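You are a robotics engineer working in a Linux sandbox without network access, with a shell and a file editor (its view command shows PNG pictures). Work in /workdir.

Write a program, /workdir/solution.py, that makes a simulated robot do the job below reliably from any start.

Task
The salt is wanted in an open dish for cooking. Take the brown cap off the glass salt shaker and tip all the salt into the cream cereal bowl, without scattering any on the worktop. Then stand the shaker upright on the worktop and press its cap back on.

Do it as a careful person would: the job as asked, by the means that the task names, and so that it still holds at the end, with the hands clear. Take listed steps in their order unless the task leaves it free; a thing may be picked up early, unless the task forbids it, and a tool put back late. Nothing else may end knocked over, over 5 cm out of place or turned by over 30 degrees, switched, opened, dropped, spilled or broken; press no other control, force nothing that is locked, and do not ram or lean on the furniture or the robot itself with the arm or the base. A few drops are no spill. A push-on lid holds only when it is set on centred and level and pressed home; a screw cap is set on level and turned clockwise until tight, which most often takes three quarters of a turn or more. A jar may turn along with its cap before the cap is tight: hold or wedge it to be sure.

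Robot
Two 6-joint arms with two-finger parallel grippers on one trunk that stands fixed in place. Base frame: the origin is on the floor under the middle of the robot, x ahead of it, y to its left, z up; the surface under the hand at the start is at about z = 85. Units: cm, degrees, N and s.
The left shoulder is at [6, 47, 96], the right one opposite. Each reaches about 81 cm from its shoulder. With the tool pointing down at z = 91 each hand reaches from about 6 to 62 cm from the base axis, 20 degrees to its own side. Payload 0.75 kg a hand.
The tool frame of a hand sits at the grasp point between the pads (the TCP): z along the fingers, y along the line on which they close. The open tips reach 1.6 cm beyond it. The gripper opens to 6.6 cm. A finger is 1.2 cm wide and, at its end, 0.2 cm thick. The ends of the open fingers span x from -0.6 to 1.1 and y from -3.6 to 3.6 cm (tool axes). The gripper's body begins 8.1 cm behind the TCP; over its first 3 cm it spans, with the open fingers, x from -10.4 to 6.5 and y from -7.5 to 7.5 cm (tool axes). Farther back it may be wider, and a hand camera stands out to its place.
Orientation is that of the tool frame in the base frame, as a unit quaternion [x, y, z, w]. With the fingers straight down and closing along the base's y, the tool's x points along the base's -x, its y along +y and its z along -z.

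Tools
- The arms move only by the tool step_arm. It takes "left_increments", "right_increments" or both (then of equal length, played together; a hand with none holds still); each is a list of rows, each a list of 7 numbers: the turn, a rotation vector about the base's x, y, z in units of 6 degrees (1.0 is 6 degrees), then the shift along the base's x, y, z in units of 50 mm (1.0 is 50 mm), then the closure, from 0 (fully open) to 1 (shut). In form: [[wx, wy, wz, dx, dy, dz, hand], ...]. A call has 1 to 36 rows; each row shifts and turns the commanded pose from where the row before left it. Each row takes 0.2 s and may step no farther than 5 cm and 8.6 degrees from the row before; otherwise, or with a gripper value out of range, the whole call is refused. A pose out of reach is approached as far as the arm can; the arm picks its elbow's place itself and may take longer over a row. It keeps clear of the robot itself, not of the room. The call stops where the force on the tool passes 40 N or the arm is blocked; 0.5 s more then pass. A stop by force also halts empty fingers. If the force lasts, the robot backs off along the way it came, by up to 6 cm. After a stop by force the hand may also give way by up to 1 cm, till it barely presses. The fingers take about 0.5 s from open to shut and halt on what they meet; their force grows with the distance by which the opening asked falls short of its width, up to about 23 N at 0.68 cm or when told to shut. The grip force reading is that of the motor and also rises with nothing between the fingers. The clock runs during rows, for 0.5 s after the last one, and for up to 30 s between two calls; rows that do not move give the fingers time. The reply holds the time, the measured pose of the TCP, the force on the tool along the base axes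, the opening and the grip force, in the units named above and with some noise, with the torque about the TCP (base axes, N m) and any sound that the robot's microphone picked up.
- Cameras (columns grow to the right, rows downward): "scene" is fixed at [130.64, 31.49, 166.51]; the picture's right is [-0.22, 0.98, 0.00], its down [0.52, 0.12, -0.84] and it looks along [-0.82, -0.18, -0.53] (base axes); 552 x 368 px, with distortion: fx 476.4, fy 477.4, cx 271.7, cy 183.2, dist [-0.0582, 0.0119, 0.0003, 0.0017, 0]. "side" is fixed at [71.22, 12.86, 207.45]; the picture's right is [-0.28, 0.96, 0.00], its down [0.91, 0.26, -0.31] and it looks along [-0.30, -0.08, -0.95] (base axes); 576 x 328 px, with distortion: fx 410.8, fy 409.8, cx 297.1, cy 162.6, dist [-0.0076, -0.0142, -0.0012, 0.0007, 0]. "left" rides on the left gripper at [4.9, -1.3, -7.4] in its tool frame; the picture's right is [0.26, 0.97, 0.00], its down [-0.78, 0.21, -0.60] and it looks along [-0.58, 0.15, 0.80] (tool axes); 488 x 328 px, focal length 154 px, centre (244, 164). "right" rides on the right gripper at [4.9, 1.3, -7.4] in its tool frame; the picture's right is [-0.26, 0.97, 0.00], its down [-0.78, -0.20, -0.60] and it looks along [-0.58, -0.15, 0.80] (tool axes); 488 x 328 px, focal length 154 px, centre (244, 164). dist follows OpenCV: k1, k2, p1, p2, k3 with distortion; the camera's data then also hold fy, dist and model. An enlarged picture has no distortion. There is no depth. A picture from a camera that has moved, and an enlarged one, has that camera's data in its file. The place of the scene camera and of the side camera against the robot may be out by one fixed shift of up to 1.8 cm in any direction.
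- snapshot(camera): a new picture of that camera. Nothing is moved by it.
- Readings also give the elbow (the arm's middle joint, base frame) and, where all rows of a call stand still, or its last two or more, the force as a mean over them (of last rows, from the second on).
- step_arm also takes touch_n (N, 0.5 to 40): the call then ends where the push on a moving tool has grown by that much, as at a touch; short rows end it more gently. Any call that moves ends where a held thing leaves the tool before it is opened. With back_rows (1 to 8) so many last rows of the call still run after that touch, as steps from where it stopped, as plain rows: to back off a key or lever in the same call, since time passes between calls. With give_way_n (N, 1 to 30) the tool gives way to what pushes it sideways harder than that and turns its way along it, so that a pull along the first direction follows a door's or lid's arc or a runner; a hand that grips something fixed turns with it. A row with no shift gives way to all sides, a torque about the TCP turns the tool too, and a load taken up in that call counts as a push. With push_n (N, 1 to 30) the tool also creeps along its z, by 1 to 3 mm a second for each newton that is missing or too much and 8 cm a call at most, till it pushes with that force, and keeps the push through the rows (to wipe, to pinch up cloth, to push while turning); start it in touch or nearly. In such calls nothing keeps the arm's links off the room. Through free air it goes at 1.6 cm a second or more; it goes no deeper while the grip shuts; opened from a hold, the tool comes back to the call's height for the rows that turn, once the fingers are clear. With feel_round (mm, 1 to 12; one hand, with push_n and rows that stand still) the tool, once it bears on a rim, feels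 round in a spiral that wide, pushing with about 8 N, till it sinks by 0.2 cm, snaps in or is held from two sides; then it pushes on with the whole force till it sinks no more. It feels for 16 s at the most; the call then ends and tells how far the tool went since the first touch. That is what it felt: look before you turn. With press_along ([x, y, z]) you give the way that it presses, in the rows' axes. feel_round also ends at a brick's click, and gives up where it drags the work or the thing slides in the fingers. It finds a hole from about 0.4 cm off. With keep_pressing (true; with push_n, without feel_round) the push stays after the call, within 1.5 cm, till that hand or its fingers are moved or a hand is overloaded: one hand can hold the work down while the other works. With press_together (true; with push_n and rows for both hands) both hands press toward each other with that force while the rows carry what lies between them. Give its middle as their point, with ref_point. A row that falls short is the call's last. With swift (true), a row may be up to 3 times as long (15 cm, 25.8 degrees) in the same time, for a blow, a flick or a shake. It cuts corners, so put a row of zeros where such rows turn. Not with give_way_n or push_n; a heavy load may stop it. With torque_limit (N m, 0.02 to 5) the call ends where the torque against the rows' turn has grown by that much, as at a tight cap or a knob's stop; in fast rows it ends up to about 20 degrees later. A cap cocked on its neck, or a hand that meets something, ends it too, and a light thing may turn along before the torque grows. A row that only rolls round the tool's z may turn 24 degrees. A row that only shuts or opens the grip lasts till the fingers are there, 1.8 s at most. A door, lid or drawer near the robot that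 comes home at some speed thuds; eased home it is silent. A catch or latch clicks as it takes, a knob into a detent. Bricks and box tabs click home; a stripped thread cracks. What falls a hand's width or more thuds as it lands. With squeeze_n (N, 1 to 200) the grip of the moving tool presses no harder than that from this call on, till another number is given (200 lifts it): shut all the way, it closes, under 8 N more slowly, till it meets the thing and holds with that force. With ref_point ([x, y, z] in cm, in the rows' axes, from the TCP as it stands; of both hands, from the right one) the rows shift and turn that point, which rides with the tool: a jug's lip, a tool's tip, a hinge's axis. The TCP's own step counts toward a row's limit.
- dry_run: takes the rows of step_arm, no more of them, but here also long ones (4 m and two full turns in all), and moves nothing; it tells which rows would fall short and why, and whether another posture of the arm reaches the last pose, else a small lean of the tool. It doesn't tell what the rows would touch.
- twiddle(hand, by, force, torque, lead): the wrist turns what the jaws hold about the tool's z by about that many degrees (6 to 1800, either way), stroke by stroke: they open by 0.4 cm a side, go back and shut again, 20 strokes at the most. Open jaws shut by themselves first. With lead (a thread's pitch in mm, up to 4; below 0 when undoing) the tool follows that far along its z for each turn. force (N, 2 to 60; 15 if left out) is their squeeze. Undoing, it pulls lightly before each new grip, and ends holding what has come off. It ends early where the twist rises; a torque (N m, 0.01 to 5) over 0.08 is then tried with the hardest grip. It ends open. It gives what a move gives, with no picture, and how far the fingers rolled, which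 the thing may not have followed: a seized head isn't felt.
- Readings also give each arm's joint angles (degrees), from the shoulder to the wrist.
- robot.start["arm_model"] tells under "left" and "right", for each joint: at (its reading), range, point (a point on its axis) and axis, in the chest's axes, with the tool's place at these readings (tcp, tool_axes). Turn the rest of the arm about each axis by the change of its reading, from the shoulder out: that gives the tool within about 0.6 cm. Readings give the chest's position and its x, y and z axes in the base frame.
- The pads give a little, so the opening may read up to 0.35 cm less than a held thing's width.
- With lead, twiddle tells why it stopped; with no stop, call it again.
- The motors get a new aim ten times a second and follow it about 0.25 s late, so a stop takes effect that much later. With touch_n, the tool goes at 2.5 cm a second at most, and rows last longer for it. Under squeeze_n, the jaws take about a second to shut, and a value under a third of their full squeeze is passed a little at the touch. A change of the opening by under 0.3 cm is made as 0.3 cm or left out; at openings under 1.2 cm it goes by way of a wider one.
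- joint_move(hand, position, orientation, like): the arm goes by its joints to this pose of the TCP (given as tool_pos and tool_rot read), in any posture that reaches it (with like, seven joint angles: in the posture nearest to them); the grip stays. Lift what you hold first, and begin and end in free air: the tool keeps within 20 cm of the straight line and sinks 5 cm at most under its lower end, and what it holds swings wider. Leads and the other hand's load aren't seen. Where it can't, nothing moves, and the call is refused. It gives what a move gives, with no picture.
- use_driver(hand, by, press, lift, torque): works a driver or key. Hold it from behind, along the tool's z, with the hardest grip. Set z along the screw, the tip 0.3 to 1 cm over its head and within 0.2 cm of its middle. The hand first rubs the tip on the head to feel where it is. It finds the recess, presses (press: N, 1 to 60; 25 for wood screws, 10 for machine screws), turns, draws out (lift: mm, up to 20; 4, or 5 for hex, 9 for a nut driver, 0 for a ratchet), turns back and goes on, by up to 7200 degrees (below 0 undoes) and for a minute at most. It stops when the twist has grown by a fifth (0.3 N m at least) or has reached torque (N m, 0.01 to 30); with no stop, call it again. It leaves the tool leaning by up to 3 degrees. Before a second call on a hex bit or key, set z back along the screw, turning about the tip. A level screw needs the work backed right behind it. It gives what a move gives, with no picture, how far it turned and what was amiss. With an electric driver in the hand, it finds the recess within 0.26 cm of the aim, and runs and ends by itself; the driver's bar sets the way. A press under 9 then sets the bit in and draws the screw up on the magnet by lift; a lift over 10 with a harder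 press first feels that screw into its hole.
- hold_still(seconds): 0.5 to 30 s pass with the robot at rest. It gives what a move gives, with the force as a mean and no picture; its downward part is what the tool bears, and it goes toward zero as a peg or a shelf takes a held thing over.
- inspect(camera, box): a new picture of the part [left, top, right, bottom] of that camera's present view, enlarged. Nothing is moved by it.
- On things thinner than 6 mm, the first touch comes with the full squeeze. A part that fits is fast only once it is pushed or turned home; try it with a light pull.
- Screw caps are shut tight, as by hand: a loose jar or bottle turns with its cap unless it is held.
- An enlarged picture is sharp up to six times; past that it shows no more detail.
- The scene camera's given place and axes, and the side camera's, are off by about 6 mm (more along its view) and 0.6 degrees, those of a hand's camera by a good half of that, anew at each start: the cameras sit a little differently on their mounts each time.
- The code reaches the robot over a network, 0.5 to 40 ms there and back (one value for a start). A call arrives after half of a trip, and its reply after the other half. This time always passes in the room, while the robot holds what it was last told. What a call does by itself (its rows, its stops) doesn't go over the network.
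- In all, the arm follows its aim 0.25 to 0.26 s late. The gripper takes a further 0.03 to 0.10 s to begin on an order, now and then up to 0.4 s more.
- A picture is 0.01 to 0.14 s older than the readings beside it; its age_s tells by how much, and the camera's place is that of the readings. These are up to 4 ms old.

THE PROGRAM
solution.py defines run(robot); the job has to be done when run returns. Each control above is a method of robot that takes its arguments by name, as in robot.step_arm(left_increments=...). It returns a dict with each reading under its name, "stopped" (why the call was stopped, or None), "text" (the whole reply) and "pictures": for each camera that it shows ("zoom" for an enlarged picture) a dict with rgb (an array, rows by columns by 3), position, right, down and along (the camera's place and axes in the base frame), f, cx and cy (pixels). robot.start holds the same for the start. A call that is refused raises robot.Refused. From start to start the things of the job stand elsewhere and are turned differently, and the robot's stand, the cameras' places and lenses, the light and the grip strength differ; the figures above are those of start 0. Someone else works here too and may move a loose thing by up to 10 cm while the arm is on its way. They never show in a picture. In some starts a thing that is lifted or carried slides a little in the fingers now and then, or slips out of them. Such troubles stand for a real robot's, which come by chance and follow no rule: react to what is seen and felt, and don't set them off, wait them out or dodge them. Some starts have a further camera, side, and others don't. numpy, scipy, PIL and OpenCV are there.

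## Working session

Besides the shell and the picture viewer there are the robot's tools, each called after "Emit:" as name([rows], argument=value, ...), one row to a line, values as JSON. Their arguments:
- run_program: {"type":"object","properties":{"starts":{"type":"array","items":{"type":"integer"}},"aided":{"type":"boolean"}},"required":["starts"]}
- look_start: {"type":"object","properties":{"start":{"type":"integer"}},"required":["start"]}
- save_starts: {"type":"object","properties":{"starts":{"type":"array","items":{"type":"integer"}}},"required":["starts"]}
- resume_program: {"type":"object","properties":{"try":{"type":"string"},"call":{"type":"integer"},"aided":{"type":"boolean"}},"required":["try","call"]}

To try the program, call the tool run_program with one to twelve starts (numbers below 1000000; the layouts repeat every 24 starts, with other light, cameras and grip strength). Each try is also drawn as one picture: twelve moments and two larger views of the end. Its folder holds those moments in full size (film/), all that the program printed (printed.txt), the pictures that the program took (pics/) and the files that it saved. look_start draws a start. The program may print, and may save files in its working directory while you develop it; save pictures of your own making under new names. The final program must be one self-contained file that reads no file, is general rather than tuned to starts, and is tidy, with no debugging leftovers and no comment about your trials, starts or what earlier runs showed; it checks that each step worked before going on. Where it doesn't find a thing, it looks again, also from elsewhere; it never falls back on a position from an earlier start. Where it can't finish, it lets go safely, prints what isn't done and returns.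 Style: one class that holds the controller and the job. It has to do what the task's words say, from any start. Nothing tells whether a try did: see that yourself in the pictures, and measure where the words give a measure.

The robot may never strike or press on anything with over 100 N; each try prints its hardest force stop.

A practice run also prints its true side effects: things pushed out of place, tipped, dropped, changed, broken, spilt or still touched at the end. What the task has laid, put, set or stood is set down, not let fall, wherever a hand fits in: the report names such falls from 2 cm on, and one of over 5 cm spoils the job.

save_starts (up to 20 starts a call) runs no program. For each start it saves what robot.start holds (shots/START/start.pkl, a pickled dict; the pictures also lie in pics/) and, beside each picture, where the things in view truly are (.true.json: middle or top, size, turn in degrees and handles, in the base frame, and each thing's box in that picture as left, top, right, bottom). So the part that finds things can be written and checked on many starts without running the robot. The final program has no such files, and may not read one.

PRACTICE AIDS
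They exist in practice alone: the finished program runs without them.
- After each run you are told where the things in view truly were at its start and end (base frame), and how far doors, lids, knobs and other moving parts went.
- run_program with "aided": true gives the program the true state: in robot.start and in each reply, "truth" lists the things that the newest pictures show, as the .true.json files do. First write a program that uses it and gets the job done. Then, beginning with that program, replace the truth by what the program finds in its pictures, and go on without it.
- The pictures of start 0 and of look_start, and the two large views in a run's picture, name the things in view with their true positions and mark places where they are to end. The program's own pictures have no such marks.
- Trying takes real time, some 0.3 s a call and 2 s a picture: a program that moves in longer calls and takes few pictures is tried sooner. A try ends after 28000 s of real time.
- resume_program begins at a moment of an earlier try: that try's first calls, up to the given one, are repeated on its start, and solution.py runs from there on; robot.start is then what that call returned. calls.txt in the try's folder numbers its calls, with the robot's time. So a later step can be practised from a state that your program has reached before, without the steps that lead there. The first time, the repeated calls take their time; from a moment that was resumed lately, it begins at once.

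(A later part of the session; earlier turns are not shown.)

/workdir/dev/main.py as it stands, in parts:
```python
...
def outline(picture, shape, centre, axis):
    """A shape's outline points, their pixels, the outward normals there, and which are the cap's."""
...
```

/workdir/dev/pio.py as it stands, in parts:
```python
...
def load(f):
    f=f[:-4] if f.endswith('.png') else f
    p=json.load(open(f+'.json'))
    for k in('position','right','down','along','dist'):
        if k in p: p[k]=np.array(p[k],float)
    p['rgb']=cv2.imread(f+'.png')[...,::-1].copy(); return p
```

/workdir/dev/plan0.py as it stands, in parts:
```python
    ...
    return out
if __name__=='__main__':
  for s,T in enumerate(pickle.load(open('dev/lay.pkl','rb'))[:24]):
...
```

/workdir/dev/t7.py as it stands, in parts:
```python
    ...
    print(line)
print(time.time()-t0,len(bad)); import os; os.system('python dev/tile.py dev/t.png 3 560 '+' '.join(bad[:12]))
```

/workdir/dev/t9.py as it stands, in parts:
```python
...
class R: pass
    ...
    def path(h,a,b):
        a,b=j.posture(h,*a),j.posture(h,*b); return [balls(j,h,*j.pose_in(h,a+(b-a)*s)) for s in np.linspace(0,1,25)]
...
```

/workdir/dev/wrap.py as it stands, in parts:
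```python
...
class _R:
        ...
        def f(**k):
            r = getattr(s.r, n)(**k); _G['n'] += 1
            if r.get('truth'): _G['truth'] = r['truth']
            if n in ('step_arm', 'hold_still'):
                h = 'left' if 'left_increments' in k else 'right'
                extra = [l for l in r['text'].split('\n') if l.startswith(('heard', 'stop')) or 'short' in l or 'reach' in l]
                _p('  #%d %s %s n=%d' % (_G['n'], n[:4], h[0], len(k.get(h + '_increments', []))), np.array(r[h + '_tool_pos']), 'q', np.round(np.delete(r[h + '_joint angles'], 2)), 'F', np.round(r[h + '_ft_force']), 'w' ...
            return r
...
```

```bash
cd /workdir; cut -c1-230 runs/013_start17/log.txt | tail -32; echo; cut -c1-230 runs/013_start5/log.txt | sed -n '/> pour$/,$p'
```

```text
  46.1     #55 step l n=11 [45.54  9.41 96.26] q [  26.   33.   78.   62.   72. -103.] F [ 10.  10. -10.] w 3.51 heard: pop
  48.8     #57 FIT12 cap_shape [45.52  9.96 95.93] [-4.2 -7. ] d [-0.34  0.    0.23] q 0.60 | salt[46.9, 10.8, 90.7]/18 cere[51.1, -15.8, 88.4]/0 lid[45.7, 9.6, 96.9]/4
  48.8     #58 FIT13 open_shape [46.28 10.6  94.35] [-8.6 -6.5] d [-0.73  0.08 -0.09] q 0.41 | salt[46.9, 10.8, 90.7]/19 cere[51.1, -15.8, 88.4]/0 lid[45.7, 9.6, 96.9]/4
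  48.8     #59 step l n=6 [46.35 17.3  97.61] q [  16.   30.   82.   61.   81. -109.] F [18. -6. -4.] w 3.51
  50.7     #60 step l n=2 [47.47 19.14 97.3 ] q [  14.   30.   82.   60.   81. -110.] F [-4.  1. -2.] w 3.51
  51.6     #61 step l n=1 [47.86 19.19 96.81] q [  14.   30.   82.   59.   80. -110.] F [-17.   5.   0.] w 3.51
  52.3  > pour
  52.3     #62 SCAN rim_shape 0.81 [ 51.7 -15.8] 0.35 [ 60.4 -47.3] 0.34 [ 74.1 -44.1] | salt[47.0, 10.9, 90.7]/23 cere[51.1, -15.8, 88.4]/0 lid[48.1, 19.5, 97.2]/4
  52.3     #63 step r n=7 [49.2   9.68 99.06] q [ 59.  43.  64. -83.  22.  88.] F [-1. -2. -0.] w 0.0 stopped in row 7 (right hand): the held thing left the tool; the commanded pose is now the measured one
  55.2   ! pour RuntimeError('stopped in row 7 (right hand): the held thing left the tool; the commanded pose is now the measured one')
  55.2  Traceback (most recent call last):
  File "solution.py", line 816, in run
    try: job.run()
         ~~~~~~~^^
  File "solution.py", line 760, in run
    self.pour()
    ~~~~~~~~~^^
  File "solution.py", line 805, in g
    r = f(self, *a, **k)
  File "solution.py", line 699, in pour
    self.go(hand, place + 9.5 * UP, axes, 1.5, 0.8)
    ~~~~~~~^^^^^^^^^^^^^^^^^^^^^^^^^^^^^^^^^^^^^^^^
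  File "solution.py", line 373, in go
    self.follow(hand, [self.pose(hand), (place, axes)], pace)
    ~~~~~~~~~~~^^^^^^^^^^^^^^^^^^^^^^^^^^^^^^^^^^^^^^^^^^^^^^
  File "solution.py", line 364, in follow
    self.note(self.robot.step_arm(**{hand + '_increments': rows[first:first + 36]}))
    ~~~~~~~~~^^^^^^^^^^^^^^^^^^^^^^^^^^^^^^^^^^^^^^^^^^^^^^^^^^^^^^^^^^^^^^^^^^^^^^^
  File "solution.py", line 351, in note
    raise RuntimeError(reply['stopped'])
RuntimeError: stopped in row 7 (right hand): the held thing left the tool; the commanded pose is now the measured one


  56.5  > pour
  56.5     #65 SCAN rim_shape 0.68 [47.8  1. ] 0.39 [52.   0.7] 0.38 [47.5 33.2] | salt[33.1, 10.3, 91.0]/2 cere[48.9, 0.8, 88.4]/0 lid[47.4, 25.2, 102.3]/1
  56.5     #66 step r n=7 [ 31.35  11.98 101.32] q [ 80.  35.  76. -91.  49. 106.] F [ -2.  -2. -10.] w 3.36
  58.8     #67 step r n=2 [ 31.3   11.88 103.14] q [ 80.  34.  76. -91.  48. 107.] F [ 2. 15. -6.] w 3.36
  59.8     #69 FIT15 open_shape [ 31.52  11.9  106.44] [-3.2 -1.9] d [-0.1   0.04  0.11] q 0.64 | salt[33.0, 10.5, 100.6]/1 cere[48.9, 0.8, 88.4]/0 lid[47.4, 25.2, 102.2]/1
  59.8   > pour_yaw [48.94  2.38 92.42]
  59.8    = pour_yaw 10.0
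  59.8     #70 step r n=22 [ 46.    -3.13 101.78] q [ 62.  26.  89. -88.  48.  45.] F [10. 20. -4.] w 3.19
  64.9     #71 step r n=1 [ 45.93  -3.5  102.42] q [ 63.  26.  89. -90.  51.  46.] F [3. 2. 1.] w 3.19
  65.7     #72 step r n=1 [ 45.83  -3.29 102.18] q [ 63.  26.  89. -91.  51.  48.] F [ 2. -0.  4.] w 3.19
  66.4     #73 step r n=1 [ 45.83  -3.2  100.83] q [ 63.  28.  89. -91.  51.  47.] F [ -4. -10.   1.] w 3.19
  67.1     #74 FIT16 rim_shape [47.93  3.08 92.17] [-2.3 -0. ] d [-1.01  0.7  -0.25] q 0.63 | salt[47.4, -7.3, 99.4]/64 cere[48.9, 0.8, 88.4]/0 lid[47.4, 25.3, 102.1]/1
  67.1     #75 FIT17 open_shape [ 45.13  -0.67 102.09] [-16.3  49. ] d [-0.14 -0.35 -0.26] q 0.71 | salt[47.4, -7.3, 99.4]/64 cere[48.9, 0.8, 88.4]/0 lid[47.4, 25.3, 102.1]/1
  67.1     #76 step r n=5 [49.16 -2.12 98.92] q [ 60.  33.  83. -92.  48.  29.] F [-11. -17.  -0.] w 3.19
  68.8     #77 step r n=1 [49.39 -2.04 99.04] q [ 60.  33.  83. -92.  47.  28.] F [-10. -15.  -0.] w 3.19
  69.5     #78 step r n=30 [ 49.09   3.28 104.71] q [ 63.  39.  67. -93.  52. -73.] F [ -9. -22.  -1.] w 3.16
  76.1     #79 hold r n=0 [ 49.05   3.34 104.74] q [ 63.  39.  67. -93.  52. -73.] F [ -4. -12.   1.] w 3.16
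  79.1     #81 step r n=27 [ 47.92   2.96 103.  ] q [ 64.  37.  67. -78.  52.  96.] F [-10. -22.  -2.] w 3.02
  85.1  > stand_shaker
  85.1     #83 FIT18 open_shape [ 47.84   2.87 105.71] [0.3 0.9] d [-0.31 -0.17 -0.19] q 0.67 | salt[48.6, 1.3, 99.8]/3 cere[48.9, 0.8, 88.4]/0 lid[47.5, 25.3, 102.0]/1
  85.1   > set_down right [31.57 11.57 95.66] [-0.02 -0.01  1.  ] 30.0
  85.1      #84 step r n=10 [ 31.63  12.05 100.83] q [ 80.  35.  74. -85.  47. 103.] F [ 1. 11. -6.] w 3.02
  87.7      #85 step r n=2 [ 31.31  11.81 103.06] q [ 80.  33.  76. -86.  46. 103.] F [ 4. 25. -3.] w 3.02
  88.6      #86 step r n=6 [31.38 11.44 97.28] q [ 80.  37.  82. -98.  46. 120.] F [2. 4. 4.] w 3.02
  90.3      #87 step r n=2 [31.7  11.24 93.92] q [ 79.  40.  81. -97.  47. 119.] F [ -3. -20.   3.] w 3.02
  91.2      #88 step r n=1 [31.72 11.53 94.11] q [ 79.  40.  81. -97.  47. 119.] F [ -4. -19.   2.] w 3.02
  91.9    > lower right [ 0.02  0.01 -1.  ] 5
  91.9       #89 step r n=2 [31.73 11.67 93.74] q [ 79.  41.  80. -97.  47. 120.] F [ -5. -18.   3.] w 3.02
  92.8       #90 step r n=2 [31.71 11.73 93.23] q [ 79.  42.  80. -98.  47. 121.] F [ -3. -16.   3.] w 3.02
  93.8       #91 step r n=2 [31.71 11.84 92.92] q [ 79.  42.  80. -98.  47. 122.] F [ -2. -11.   5.] w 3.02
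  94.7       #92 step r n=2 [31.74 11.96 92.87] q [ 79.  42.  80. -99.  47. 122.] F [ -2. -17.   7.] w 3.02
  95.6       #93 step r n=2 [31.79 12.04 92.86] q [  79.   42.   80. -100.   47.  123.] F [ -4. -16.   9.] w 3.02
  96.5     = lower True
  96.5      #94 step r n=1 [31.81 12.04 92.87] q [  79.   42.   80. -100.   47.  122.] F [-3. -5.  2.] w 3.02
  97.2      #95 step r n=5 [31.8  11.95 92.73] q [ 79.  42.  80. -99.  47. 122.] F [-0. -4.  2.] w 4.81
  98.9  > press_cap_on
  98.9     #97 FIT19 cap_shape [ 47.87  25.87 103.5 ] [2.9 2. ] d [-0.02  0.    0.  ] q 0.56 | salt[33.2, 10.6, 90.2]/0 cere[48.9, 0.8, 88.4]/0 lid[47.5, 25.3, 101.9]/1
  98.9     #98 step l n=14 [ 35.01  10.64 102.22] q [  29.   28.   81.   64.   96. -109.] F [19. -9. -2.] w 3.51
 102.3     #99 step l n=1 [ 34.55  10.46 103.49] q [  29.   26.   82.   65.   95. -108.] F [17. -8. -2.] w 3.51
 103.0     #100 step l n=1 [ 34.54  10.47 103.5 ] q [  29.   26.   82.   65.   95. -108.] F [ 17. -11.  -2.] w 3.51
 103.8     #102 FIT20 cap_shape [ 34.15  10.3  102.35] [5.4 2. ] d [ 0.01  0.11 -0.35] q 0.56 | salt[33.2, 10.6, 90.2]/0 cere[48.9, 0.8, 88.4]/0 lid[33.3, 10.1, 100.5]/1
 103.8     #103 FIT21 open_shape [33.46 10.36 97.18] [4.  1.8] d [-0.48  0.07 -0.73] q 0.88 | salt[33.2, 10.6, 90.2]/0 cere[48.9, 0.8, 88.4]/0 lid[33.3, 10.1, 100.5]/1
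 103.8     #104 step l n=2 [ 34.14  10.74 101.92] q [  29.   26.   85.   64.   93. -111.] F [18. -9. -1.] w 3.51
 104.9     #105 step l n=1 [ 34.01  10.49 101.73] q [  30.   26.   86.   64.   92. -112.] F [18. -9. -2.] w 3.51
 105.6     #107 FIT22 cap_shape [ 33.66  10.35 100.56] [3.9 1.1] d [-0.    0.   -0.01] q 0.57 | salt[33.2, 10.6, 90.2]/0 cere[48.9, 0.8, 88.4]/0 lid[32.8, 10.3, 98.7]/1
 105.6     #108 FIT23 open_shape [33.61 10.37 97.12] [4.2 1.6] d [ 0.15  0.   -0.06] q 0.86 | salt[33.2, 10.6, 90.2]/0 cere[48.9, 0.8, 88.4]/0 lid[32.8, 10.3, 98.7]/1
 105.6     #109 step l n=1 [ 33.85  10.59 101.35] q [  30.   26.   86.   64.   92. -113.] F [14. -9. -1.] w 3.51
 106.6     #110 step l n=1 [ 33.97  10.64 101.19] q [  30.   26.   86.   63.   92. -113.] F [ 6. -4. -1.] w 3.51
 107.3     #111 step l n=1 [ 34.    10.68 101.21] q [  30.   26.   86.   63.   92. -113.] F [-12.   6.  -3.] w 3.51
 108.0     #113 FIT24 open_shape [33.66 10.37 97.12] [4.1 1.8] d [0.05 0.01 0.  ] q 0.86 | salt[33.2, 10.6, 90.2]/0 cere[48.9, 0.8, 88.4]/0 lid[32.9, 10.5, 98.3]/2
 108.0     #114 step l n=1 [ 34.07  10.64 101.33] q [  30.   26.   86.   63.   92. -113.] F [-13.   8.  -1.] w 3.51
 108.9     #115 step l n=1 [ 34.31  10.49 101.13] q [  30.   26.   85.   63.   92. -112.] F [-15.   7.  -1.] w 3.51
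 109.6     #116 step l n=1 [ 34.32  10.49 101.13] q [  30.   26.   85.   63.   92. -112.] F [ 3. -1.  4.] w 3.51
 110.3     #118 FIT25 open_shape [33.66 10.38 97.16] [4.  1.6] d [-0.    0.01  0.03] q 0.85 | salt[33.2, 10.6, 90.2]/0 cere[48.9, 0.8, 88.4]/0 lid[33.2, 10.3, 98.2]/1
 110.3     #119 step l n=1 [ 34.26  10.54 101.  ] q [  30.   26.   86.   63.   92. -112.] F [ 5. -2.  4.] w 3.51
 111.1     #120 step l n=1 [ 34.14  10.6  100.85] q [  30.   26.   86.   63.   92. -113.] F [ 6. -3.  4.] w 3.51
 111.8     #121 step l n=1 [ 34.14  10.61 100.84] q [  30.   26.   86.   63.   92. -113.] F [ 4. -2.  1.] w 3.51
 112.5     #123 FIT26 open_shape [33.69 10.41 97.12] [3.6 0.9] d [ 0.03  0.02 -0.04] q 0.83 | salt[33.2, 10.6, 90.2]/0 cere[48.9, 0.8, 88.4]/0 lid[32.9, 10.4, 97.9]/1
 112.5     #124 step l n=3 [ 34.06  10.62 100.55] q [  30.   26.   86.   63.   92. -114.] F [ 2. -1.  3.] w 3.51
 113.8     #125 step l n=3 [ 34.02  10.63 100.22] q [  30.   26.   87.   63.   91. -115.] F [ 3. -1.  6.] w 3.51
 114.9     #126 step l n=3 [ 34.02  10.61 100.07] q [  30.   26.   87.   63.   91. -115.] F [4. 0. 9.] w 3.51
 116.0     #127 step l n=3 [ 33.99  10.52 100.03] q [  30.   26.   88.   64.   91. -116.] F [ 7. -2. 14.] w 3.51
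 117.2     #128 step l n=3 [33.9  10.45 99.87] q [  30.   27.   88.   64.   90. -117.] F [ 4. -2. 17.] w 3.51
 118.3     #129 step l n=3 [33.73 10.25 99.05] q [  30.   27.   89.   64.   90. -118.] F [ 3. -2. 13.] w 3.54
 119.4     #130 step l n=3 [33.75 10.28 98.85] q [  30.   27.   89.   65.   90. -119.] F [ 4. -3. 18.] w 3.51
 120.5     #131 step l n=3 [33.77 10.25 98.76] q [  30.   28.   89.   65.   89. -120.] F [ 4. -1. 22.] w 3.51
 121.6     #132 step l n=3 [33.75 10.21 98.67] q [  30.   28.   90.   66.   89. -120.] F [ 2.  0. 26.] w 3.51
 122.7     #133 step l n=3 [33.72 10.15 98.44] q [  30.   28.   90.   66.   89. -121.] F [ 1.  0. 28.] w 3.51
 123.8     #134 step l n=3 [33.81 10.08 97.43] q [  30.   29.   90.   66.   88. -122.] F [ 4. -1. 24.] w 3.25
 124.9     #135 step l n=3 [33.83 10.06 97.35] q [  30.   29.   91.   66.   88. -123.] F [ 4. -0. 29.] w 3.25
 126.0     #136 step l n=3 [33.83 10.03 97.3 ] q [  30.   29.   91.   66.   88. -123.] F [ 3.  1. 32.] w 3.25
 127.2     #137 step l n=3 [33.85  9.97 97.17] q [  30.   29.   91.   66.   87. -124.] F [ 0.  1. 37.] w 3.25
 128.3     #138 step l n=5 [33.8  10.18 97.21] q [  30.   29.   90.   65.   88. -121.] F [-11.   4.  13.] w 3.22
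 129.8   ! press_cap_on RuntimeError('the cap has not snapped home')
 129.8  Traceback (most recent call last):
  File "solution.py", line 816, in run
    try: job.run()
         ~~~~~~~^^
  File "solution.py", line 762, in run
    self.press_cap_on()
    ~~~~~~~~~~~~~~~~~^^
  File "solution.py", line 805, in g
    r = f(self, *a, **k)
  File "solution.py", line 749, in press_cap_on
    raise RuntimeError('the cap has not snapped home')
RuntimeError: the cap has not snapped home
```

View /workdir/runs/013_start0/film.png

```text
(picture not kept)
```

```bash
cd /workdir; cut -c1-210 runs/013_start17/log.txt | sed -n '/> take_hold right/,/#57/p' | grep -v "SCAN rim"; echo; cut -c1-210 runs/013_start0/log.txt | sed -n '/> press_cap_on$/,/! press/p'
cat > dev/fits.py <<'E'
import sys,pickle; sys.path.insert(0,'dev')
import main; from main import *
def draw(f,out=None):
    c,a,q=out or f['out']; im=f['pic']['rgb'].copy(); _,px,_,_=outline(f['pic'],getattr(main,f['shape']),c,a)
    for u,v in px:
        if abs(u)<2000 and abs(v)<2000: cv2.circle(im,(int(u*16),int(v*16)),14,(0,255,0),-1,cv2.LINE_AA,4)
    return im,q
if __name__=='__main__':
    ims=[]
    for a in sys.argv[1:]:
        r,ids=a.split(':'); F=pickle.load(open(f'runs/{r}/fits.pkl','rb'))
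        for i in eval('['+ids+']'):
            im,q=draw(F[i]); im=cv2.resize(im,(560,376),interpolation=cv2.INTER_CUBIC); cv2.putText(im,f'{r} {i} q{q:.2f}',(4,16),0,.55,(255,255,0),1); ims.append(im)
    while len(ims)%3: ims.append(0*ims[0])
    cv2.imwrite('dev/t.png',np.vstack([np.hstack(ims[i:i+3]) for i in range(0,len(ims),3)])[...,::-1])
E
python dev/fits.py 013_start17:9,11,12,13 013_start5:19,20,21,22,26
```

```text
   8.8   > take_hold right 36.0 (7.1, 15.0, 6.6)
   8.8    > sight_shaker right 36.0
   8.8       #8 step r n=21 [ 40.68   4.9  103.72] q [ 62.  26.  71. -30.  40.  42.] F [ -6. -15.  -1.] w 6.59
  13.6       #9 step r n=1 [ 41.22   5.95 103.98] q [ 62.  28.  67. -31.  41.  41.] F [ -9. -19.  -6.] w 6.59
  14.4       #10 SCAN capped_shape 0.73 [47.5  9.2] 0.38 [51.1 11.3] 0.17 [43.9  7.4] | salt[47.0, 10.3, 90.2]/0 cere[51.1, -15.8, 88.4]/0 lid[47.0, 10.3, 96.0]/0
  14.4       #11 FIT1 capped_shape [48.26  9.54 95.34] [1.5 1.1] d [ 0.73  0.39 -0.66] q 0.68 | salt[47.0, 10.3, 90.2]/0 cere[51.1, -15.8, 88.4]/0 lid[47.0, 10.3, 96.0]/0
  14.4       #12 SCAN capped_shape 0.64 [47.4 10.2] 0.27 [ 30.9 -42.9] 0.26 [25.2 -9. ] | salt[47.0, 10.3, 90.2]/0 cere[51.1, -15.8, 88.4]/0 lid[47.0, 10.3, 96.0]/0
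  14.4       #13 FIT2 capped_shape [47.62 10.46 96.1 ] [0.1 0. ] d [0.22 0.26 0.1 ] q 0.63 | salt[47.0, 10.3, 90.2]/0 cere[51.1, -15.8, 88.4]/0 lid[47.0, 10.3, 96.0]/0
  14.4     = sight_shaker (array([48.26,  9.54, 95.34]), array([0.03, 0.02, 1.  ]))
  14.4      #14 step r n=5 [ 41.21   6.   103.99] q [ 62.  28.  67. -31.  41.  41.] F [ -6. -16.  -4.] w 6.59
  17.3      #15 step r n=8 [43.67  6.68 95.08] q [  62.   36.   86. -117.   28.  128.] F [1. 2. 6.] w 6.59
  19.6      #16 step r n=1 [43.72  6.27 94.43] q [  62.   36.   88. -120.   29.  131.] F [3. 4. 4.] w 6.59
  20.3      #18 FIT3 capped_shape [49.57  9.4  96.77] [0.7 0.9] d [ 1.31 -0.14  1.43] q 0.62 | salt[47.0, 10.3, 90.2]/0 cere[51.1, -15.8, 88.4]/0 lid[47.0, 10.3, 96.0]/0
  20.3      #19 step r n=3 [46.95  7.23 93.2 ] q [  60.   42.   80. -118.   26.  127.] F [-10. -14.   3.] w 6.59
  21.5      #20 step r n=1 [47.22  7.53 93.35] q [  59.   42.   78. -118.   25.  128.] F [-10. -14.   5.] w 6.59
  22.2      #22 FIT4 capped_shape [49.31  9.48 96.81] [-0.7  0.1] d [-0.26  0.07  0.04] q 0.66 | salt[47.0, 10.3, 90.2]/0 cere[51.1, -15.8, 88.4]/0 lid[47.0, 10.3, 96.0]/0
  22.2      #23 step r n=2 [48.96  9.3  92.83] q [  59.   47.   70. -114.   24.  122.] F [-11. -13.   5.] w 6.59
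  23.3      #25 FIT5 capped_shape [49.14  9.42 96.7 ] [-0.6 -0.2] d [-0.17 -0.06 -0.11] q 0.67 | salt[47.0, 10.3, 90.2]/0 cere[51.1, -15.8, 88.4]/0 lid[47.0, 10.3, 96.0]/0
  23.3      #26 step r n=5 [49.03  9.4  92.8 ] q [  59.   47.   70. -114.   24.  122.] F [ -8. -12.   4.] w 3.23
  25.1  > take_cap_off
  25.1   > take_hold left -104.0 (11.8, 25.0, 5.5)
  25.1    > sight_shaker left -104.0
  25.1       #27 step l n=29 [ 49.17  18.61 103.73] q [ 16.  28.  68.  50.  85. -92.] F [-18.   6.  -3.] w 6.59
  31.4       #28 step l n=1 [ 49.59  18.07 104.11] q [ 16.  28.  67.  51.  85. -93.] F [-19.   8.  -4.] w 6.59
  32.1       #29 SCAN capped_shape 0.39 [47.5 13.1] 0.26 [39.1 -1.6] 0.23 [40.3 14.3] | salt[47.0, 10.4, 90.2]/0 cere[51.1, -15.8, 88.4]/0 lid[47.0, 10.4, 96.1]/0
  32.1       #30 FIT6 capped_shape [46.94 11.03 94.97] [-2.6 -3.6] d [-0.58 -2.03 -1.03] q 0.61 | salt[47.0, 10.4, 90.2]/0 cere[51.1, -15.8, 88.4]/0 lid[47.0, 10.4, 96.1]/0
  32.1     = sight_shaker (array([46.94, 11.03, 94.97]), array([-0.05, -0.06,  1.  ]))
  32.1      #31 step l n=5 [ 49.66  18.01 104.14] q [ 16.  28.  67.  51.  85. -93.] F [-13.   5.  -0.] w 5.5
  34.1      #32 step l n=4 [48.23 16.24 99.57] q [  17.   29.   80.   63.   78. -108.] F [3. 1. 5.] w 5.5
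  35.4      #33 step l n=1 [48.03 16.08 99.13] q [  17.   29.   81.   64.   77. -108.] F [2. 1. 6.] w 5.5
  36.1      #35 FIT7 capped_shape [46.58 10.52 94.83] [-3.4 -4.9] d [-0.36 -0.51 -0.14] q 0.64 | salt[47.1, 10.4, 90.2]/0 cere[51.1, -15.8, 88.4]/0 lid[47.1, 10.4, 96.1]/0
  36.1      #36 step l n=3 [47.16 13.37 96.22] q [  20.   32.   82.   64.   73. -110.] F [-4.  3.  4.] w 5.5
  37.3      #38 FIT8 capped_shape [46.52 10.53 95.05] [-3.4 -2.5] d [-0.06  0.01  0.22] q 0.63 | salt[47.1, 10.4, 90.2]/0 cere[51.1, -15.8, 88.4]/0 lid[47.1, 10.4, 96.1]/0
  37.3      #39 step l n=2 [47.06 11.36 96.1 ] q [  23.   32.   82.   66.   69. -110.] F [1. 8. 8.] w 5.48
  38.3      #40 step l n=1 [47.06 11.16 96.18] q [  23.   32.   82.   67.   69. -110.] F [-9. 13.  8.] w 5.46
  39.0      #41 step l n=1 [47.02 11.1  96.13] q [  23.   32.   82.   67.   69. -110.] F [-2. 15. 10.] w 5.44
  39.8      #43 FIT9 capped_shape [46.8  10.52 95.06] [-3.4 -3.6] d [ 0.28 -0.01  0.01] q 0.70 | salt[47.2, 10.3, 90.2]/0 cere[51.1, -15.8, 88.4]/0 lid[47.2, 10.3, 96.0]/0
  39.8      #44 step l n=1 [47.05 11.06 96.1 ] q [  23.   33.   81.   66.   70. -110.] F [-7. 19. 10.] w 5.44
  40.6      #45 step l n=1 [47.06 11.05 96.1 ] q [  23.   33.   81.   66.   70. -110.] F [-5. 22. 12.] w 5.44
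  41.3      #46 step l n=1 [47.11 11.01 96.13] q [  23.   33.   81.   66.   70. -110.] F [-5. 24. 14.] w 5.46
  42.0      #48 FIT10 capped_shape [46.86 10.53 95.03] [-3.4 -3.9] d [ 0.07  0.   -0.03] q 0.72 | salt[47.2, 10.3, 90.2]/0 cere[51.1, -15.8, 88.4]/0 lid[47.2, 10.3, 96.0]/0
  42.0      #49 step l n=1 [47.11 11.   96.13] q [  23.   33.   81.   66.   70. -110.] F [-1. 24. 16.] w 5.44
  42.8      #50 step l n=1 [47.19 10.95 96.15] q [  23.   33.   81.   66.   70. -110.] F [-6. 28. 17.] w 5.46
  43.5      #51 step l n=1 [47.23 10.92 96.15] q [  23.   33.   81.   66.   70. -110.] F [11. 24. 22.] w 5.44
  44.3      #53 FIT11 capped_shape [46.98 10.47 95.04] [-3.5 -3.9] d [ 0.11 -0.06  0.01] q 0.72 | salt[47.3, 10.2, 90.2]/0 cere[51.1, -15.8, 88.4]/0 lid[47.3, 10.2, 96.0]/0
  44.3      #54 step l n=5 [46.63  9.96 95.6 ] q [  24.   34.   81.   66.   69. -110.] F [10. 14. 15.] w 3.51
  46.1     #55 step l n=11 [45.54  9.41 96.26] q [  26.   33.   78.   62.   72. -103.] F [ 10.  10. -10.] w 3.51 heard: pop
  48.8     #57 FIT12 cap_shape [45.52  9.96 95.93] [-4.2 -7. ] d [-0.34  0.    0.23] q 0.60 | salt[46.9, 10.8, 90.7]/18 cere[51.1, -15.8, 88.4]/0 lid[45.7, 9.6, 96.9]/4

 139.4  > press_cap_on
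 139.4     #143 FIT31 cap_shape [ 45.9   11.77 101.79] [-1.5 -1.5] d [ 0.03  0.   -0.08] q 0.60 | salt[42.6, 2.0, 90.2]/0 cere[42.5, -18.7, 88.4]/0 lid[46.0, 11.8, 101.6]/1
 139.4     #144 step l n=7 [ 42.51   2.59 101.51] q [ 33.  34.  70.  67.  72. -99.] F [-16.  12.  -2.] w 3.52
 141.4     #145 step l n=1 [ 42.75   2.12 101.09] q [ 33.  35.  69.  67.  72. -98.] F [-17.  12.  -1.] w 3.52
 142.2     #147 FIT32 cap_shape [ 42.5    1.89 100.66] [-0.8  0.4] d [-0.   -0.05  0.06] q 0.62 | salt[42.6, 2.0, 90.2]/0 cere[42.5, -18.7, 88.4]/0 lid[42.6, 2.0, 100.4]/1
 142.2     #148 FIT33 open_shape [42.52  1.83 95.61] [-0.5  0.4] d [-0.06 -0.21 -0.08] q 0.86 | salt[42.6, 2.0, 90.2]/0 cere[42.5, -18.7, 88.4]/0 lid[42.6, 2.0, 100.4]/1
 142.2     #149 step l n=2 [42.88  1.83 99.96] q [ 33.  36.  70.  67.  71. -99.] F [ 4. -0.  5.] w 3.52
 143.3     #150 step l n=1 [42.83  1.95 99.35] q [ 34.  36.  70.  66.  71. -99.] F [-8.  6.  1.] w 3.52
 144.0     #151 step l n=1 [42.79  1.93 99.35] q [ 34.  36.  70.  66.  71. -99.] F [ 3. -3.  4.] w 3.52
 144.7     #153 FIT34 cap_shape [42.54  1.73 98.89] [-1.5 -0.3] d [-0.01  0.02 -0.03] q 0.59 | salt[42.6, 2.0, 90.2]/0 cere[42.5, -18.7, 88.4]/0 lid[42.6, 1.8, 98.6]/1
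 144.7     #154 FIT35 open_shape [42.49  1.88 95.61] [-0.7 -0.1] d [-0.03  0.05 -0.01] q 0.80 | salt[42.6, 2.0, 90.2]/0 cere[42.5, -18.7, 88.4]/0 lid[42.6, 1.8, 98.6]/1
 144.7     #155 step l n=1 [42.48  2.05 98.82] q [  34.   36.   71.   67.   71. -100.] F [ 5. -2.  5.] w 3.52
 145.7     #156 step l n=1 [42.51  2.05 98.45] q [  34.   36.   71.   67.   71. -100.] F [-18.  11.   0.] w 3.52
 146.4     #157 step l n=1 [42.63  2.07 98.42] q [ 34.  37.  71.  66.  71. -99.] F [-14.   9.  -2.] w 3.52
 147.1     #159 FIT36 open_shape [42.51  1.88 95.67] [-0.5  0.5] d [ 0.03 -0.    0.07] q 0.79 | salt[42.6, 2.0, 90.2]/0 cere[42.5, -18.7, 88.4]/0 lid[42.4, 1.9, 97.7]/1
 147.1     #160 step l n=1 [42.87  1.98 98.93] q [ 33.  37.  70.  66.  71. -99.] F [-17.  10.  -2.] w 3.52
 148.0     #161 step l n=1 [42.86  1.96 98.83] q [  33.   37.   70.   67.   71. -100.] F [10. -6.  2.] w 3.52
 148.7     #162 step l n=1 [42.82  1.99 98.76] q [ 33.  37.  70.  67.  71. -99.] F [-3.  0. -0.] w 3.52
 149.4     #164 FIT37 open_shape [42.5   1.88 95.66] [-0.8 -0.4] d [-0.02 -0.01 -0.01] q 0.78 | salt[42.6, 2.0, 90.2]/0 cere[42.5, -18.7, 88.4]/0 lid[42.7, 1.9, 98.1]/0
 149.4     #165 step l n=1 [42.81  2.01 98.73] q [ 33.  37.  70.  67.  71. -99.] F [10. -8.  2.] w 3.52
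 150.3     #166 step l n=1 [42.75  2.04 98.54] q [ 33.  37.  70.  67.  71. -99.] F [12. -8.  2.] w 3.52
 151.0     #167 step l n=1 [42.61  2.09 98.57] q [ 33.  37.  70.  67.  71. -99.] F [-2.  0. -2.] w 3.52
 151.7     #169 FIT38 open_shape [42.51  1.87 95.66] [-0.7 -0.2] d [ 0.02 -0.01 -0.  ] q 0.77 | salt[42.6, 2.0, 90.2]/0 cere[42.5, -18.7, 88.4]/0 lid[42.4, 2.0, 97.9]/1
 151.7     #170 step l n=1 [42.62  2.13 98.57] q [ 33.  37.  70.  66.  71. -99.] F [-7.  4. -4.] w 3.52
 152.6     #171 step l n=1 [42.73  2.03 98.68] q [ 33.  37.  70.  67.  71. -99.] F [ 9. -5. -1.] w 3.52
 153.3     #172 step l n=1 [42.73  2.05 98.66] q [ 33.  37.  70.  66.  71. -99.] F [ 3. -1. -4.] w 3.52
 154.1     #174 FIT39 open_shape [42.5   1.88 95.69] [-0.7 -0.4] d [-0.01  0.01  0.02] q 0.79 | salt[42.6, 2.0, 90.2]/0 cere[42.5, -18.7, 88.4]/0 lid[42.6, 1.9, 98.0]/1
 154.1     #175 step l n=2 [42.8   2.04 98.67] q [  33.   37.   70.   66.   71. -100.] F [13. -8.  1.] w 3.52
 155.1     #176 step l n=2 [42.79  2.02 98.5 ] q [  33.   37.   71.   67.   70. -101.] F [10. -6.  1.] w 3.52
 156.0     #177 step l n=2 [42.78  2.01 98.23] q [  33.   37.   71.   67.   70. -102.] F [ 9. -4.  3.] w 3.52
 156.9     #178 step l n=2 [42.72  2.02 97.9 ] q [  33.   37.   72.   68.   70. -103.] F [10. -5.  5.] w 3.52
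 157.9     #179 step l n=2 [42.72  1.98 97.91] q [  33.   37.   72.   68.   69. -104.] F [ 8. -3.  8.] w 3.52
 158.8     #180 step l n=2 [42.73  1.93 97.84] q [  33.   37.   73.   69.   69. -104.] F [ 6. -3. 11.] w 3.52
 159.7     #181 step l n=2 [42.72  1.85 97.78] q [  33.   37.   73.   70.   69. -105.] F [ 6. -3. 13.] w 3.52
 160.6     #182 step l n=2 [42.74  1.9  96.74] q [  33.   37.   74.   70.   68. -106.] F [ 6. -2. 10.] w 3.52
 161.5     #183 step l n=2 [42.61  2.01 95.66] q [  33.   38.   74.   70.   68. -107.] F [ 5. -2.  7.] w 3.52
 162.5     #184 step l n=2 [42.64  1.94 95.54] q [  33.   38.   75.   70.   68. -108.] F [-1.  1.  8.] w 3.52
 163.4     #185 step l n=2 [42.68  1.89 94.88] q [  33.   39.   75.   71.   68. -109.] F [ 4. -2.  9.] w 3.52
 164.3     #186 step l n=2 [42.73  1.8  94.73] q [  33.   39.   75.   71.   67. -109.] F [ 0.  1. 11.] w 3.52
 165.2     #187 step l n=2 [42.77  1.76 94.67] q [  33.   39.   75.   72.   67. -110.] F [ 7. -2. 14.] w 3.52
 166.1     #188 step l n=2 [42.85  1.67 94.61] q [  33.   39.   75.   73.   67. -111.] F [ 5. -1. 18.] w 3.52
 167.1     #189 step l n=2 [42.88  1.6  94.6 ] q [  33.   40.   75.   73.   67. -111.] F [ 5. -1. 21.] w 3.52
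 168.0     #190 step l n=5 [42.81  1.75 94.58] q [  34.   39.   75.   72.   67. -109.] F [-5.  2.  4.] w 3.52
 169.5   ! press_cap_on RuntimeError('the cap has not snapped home')
```

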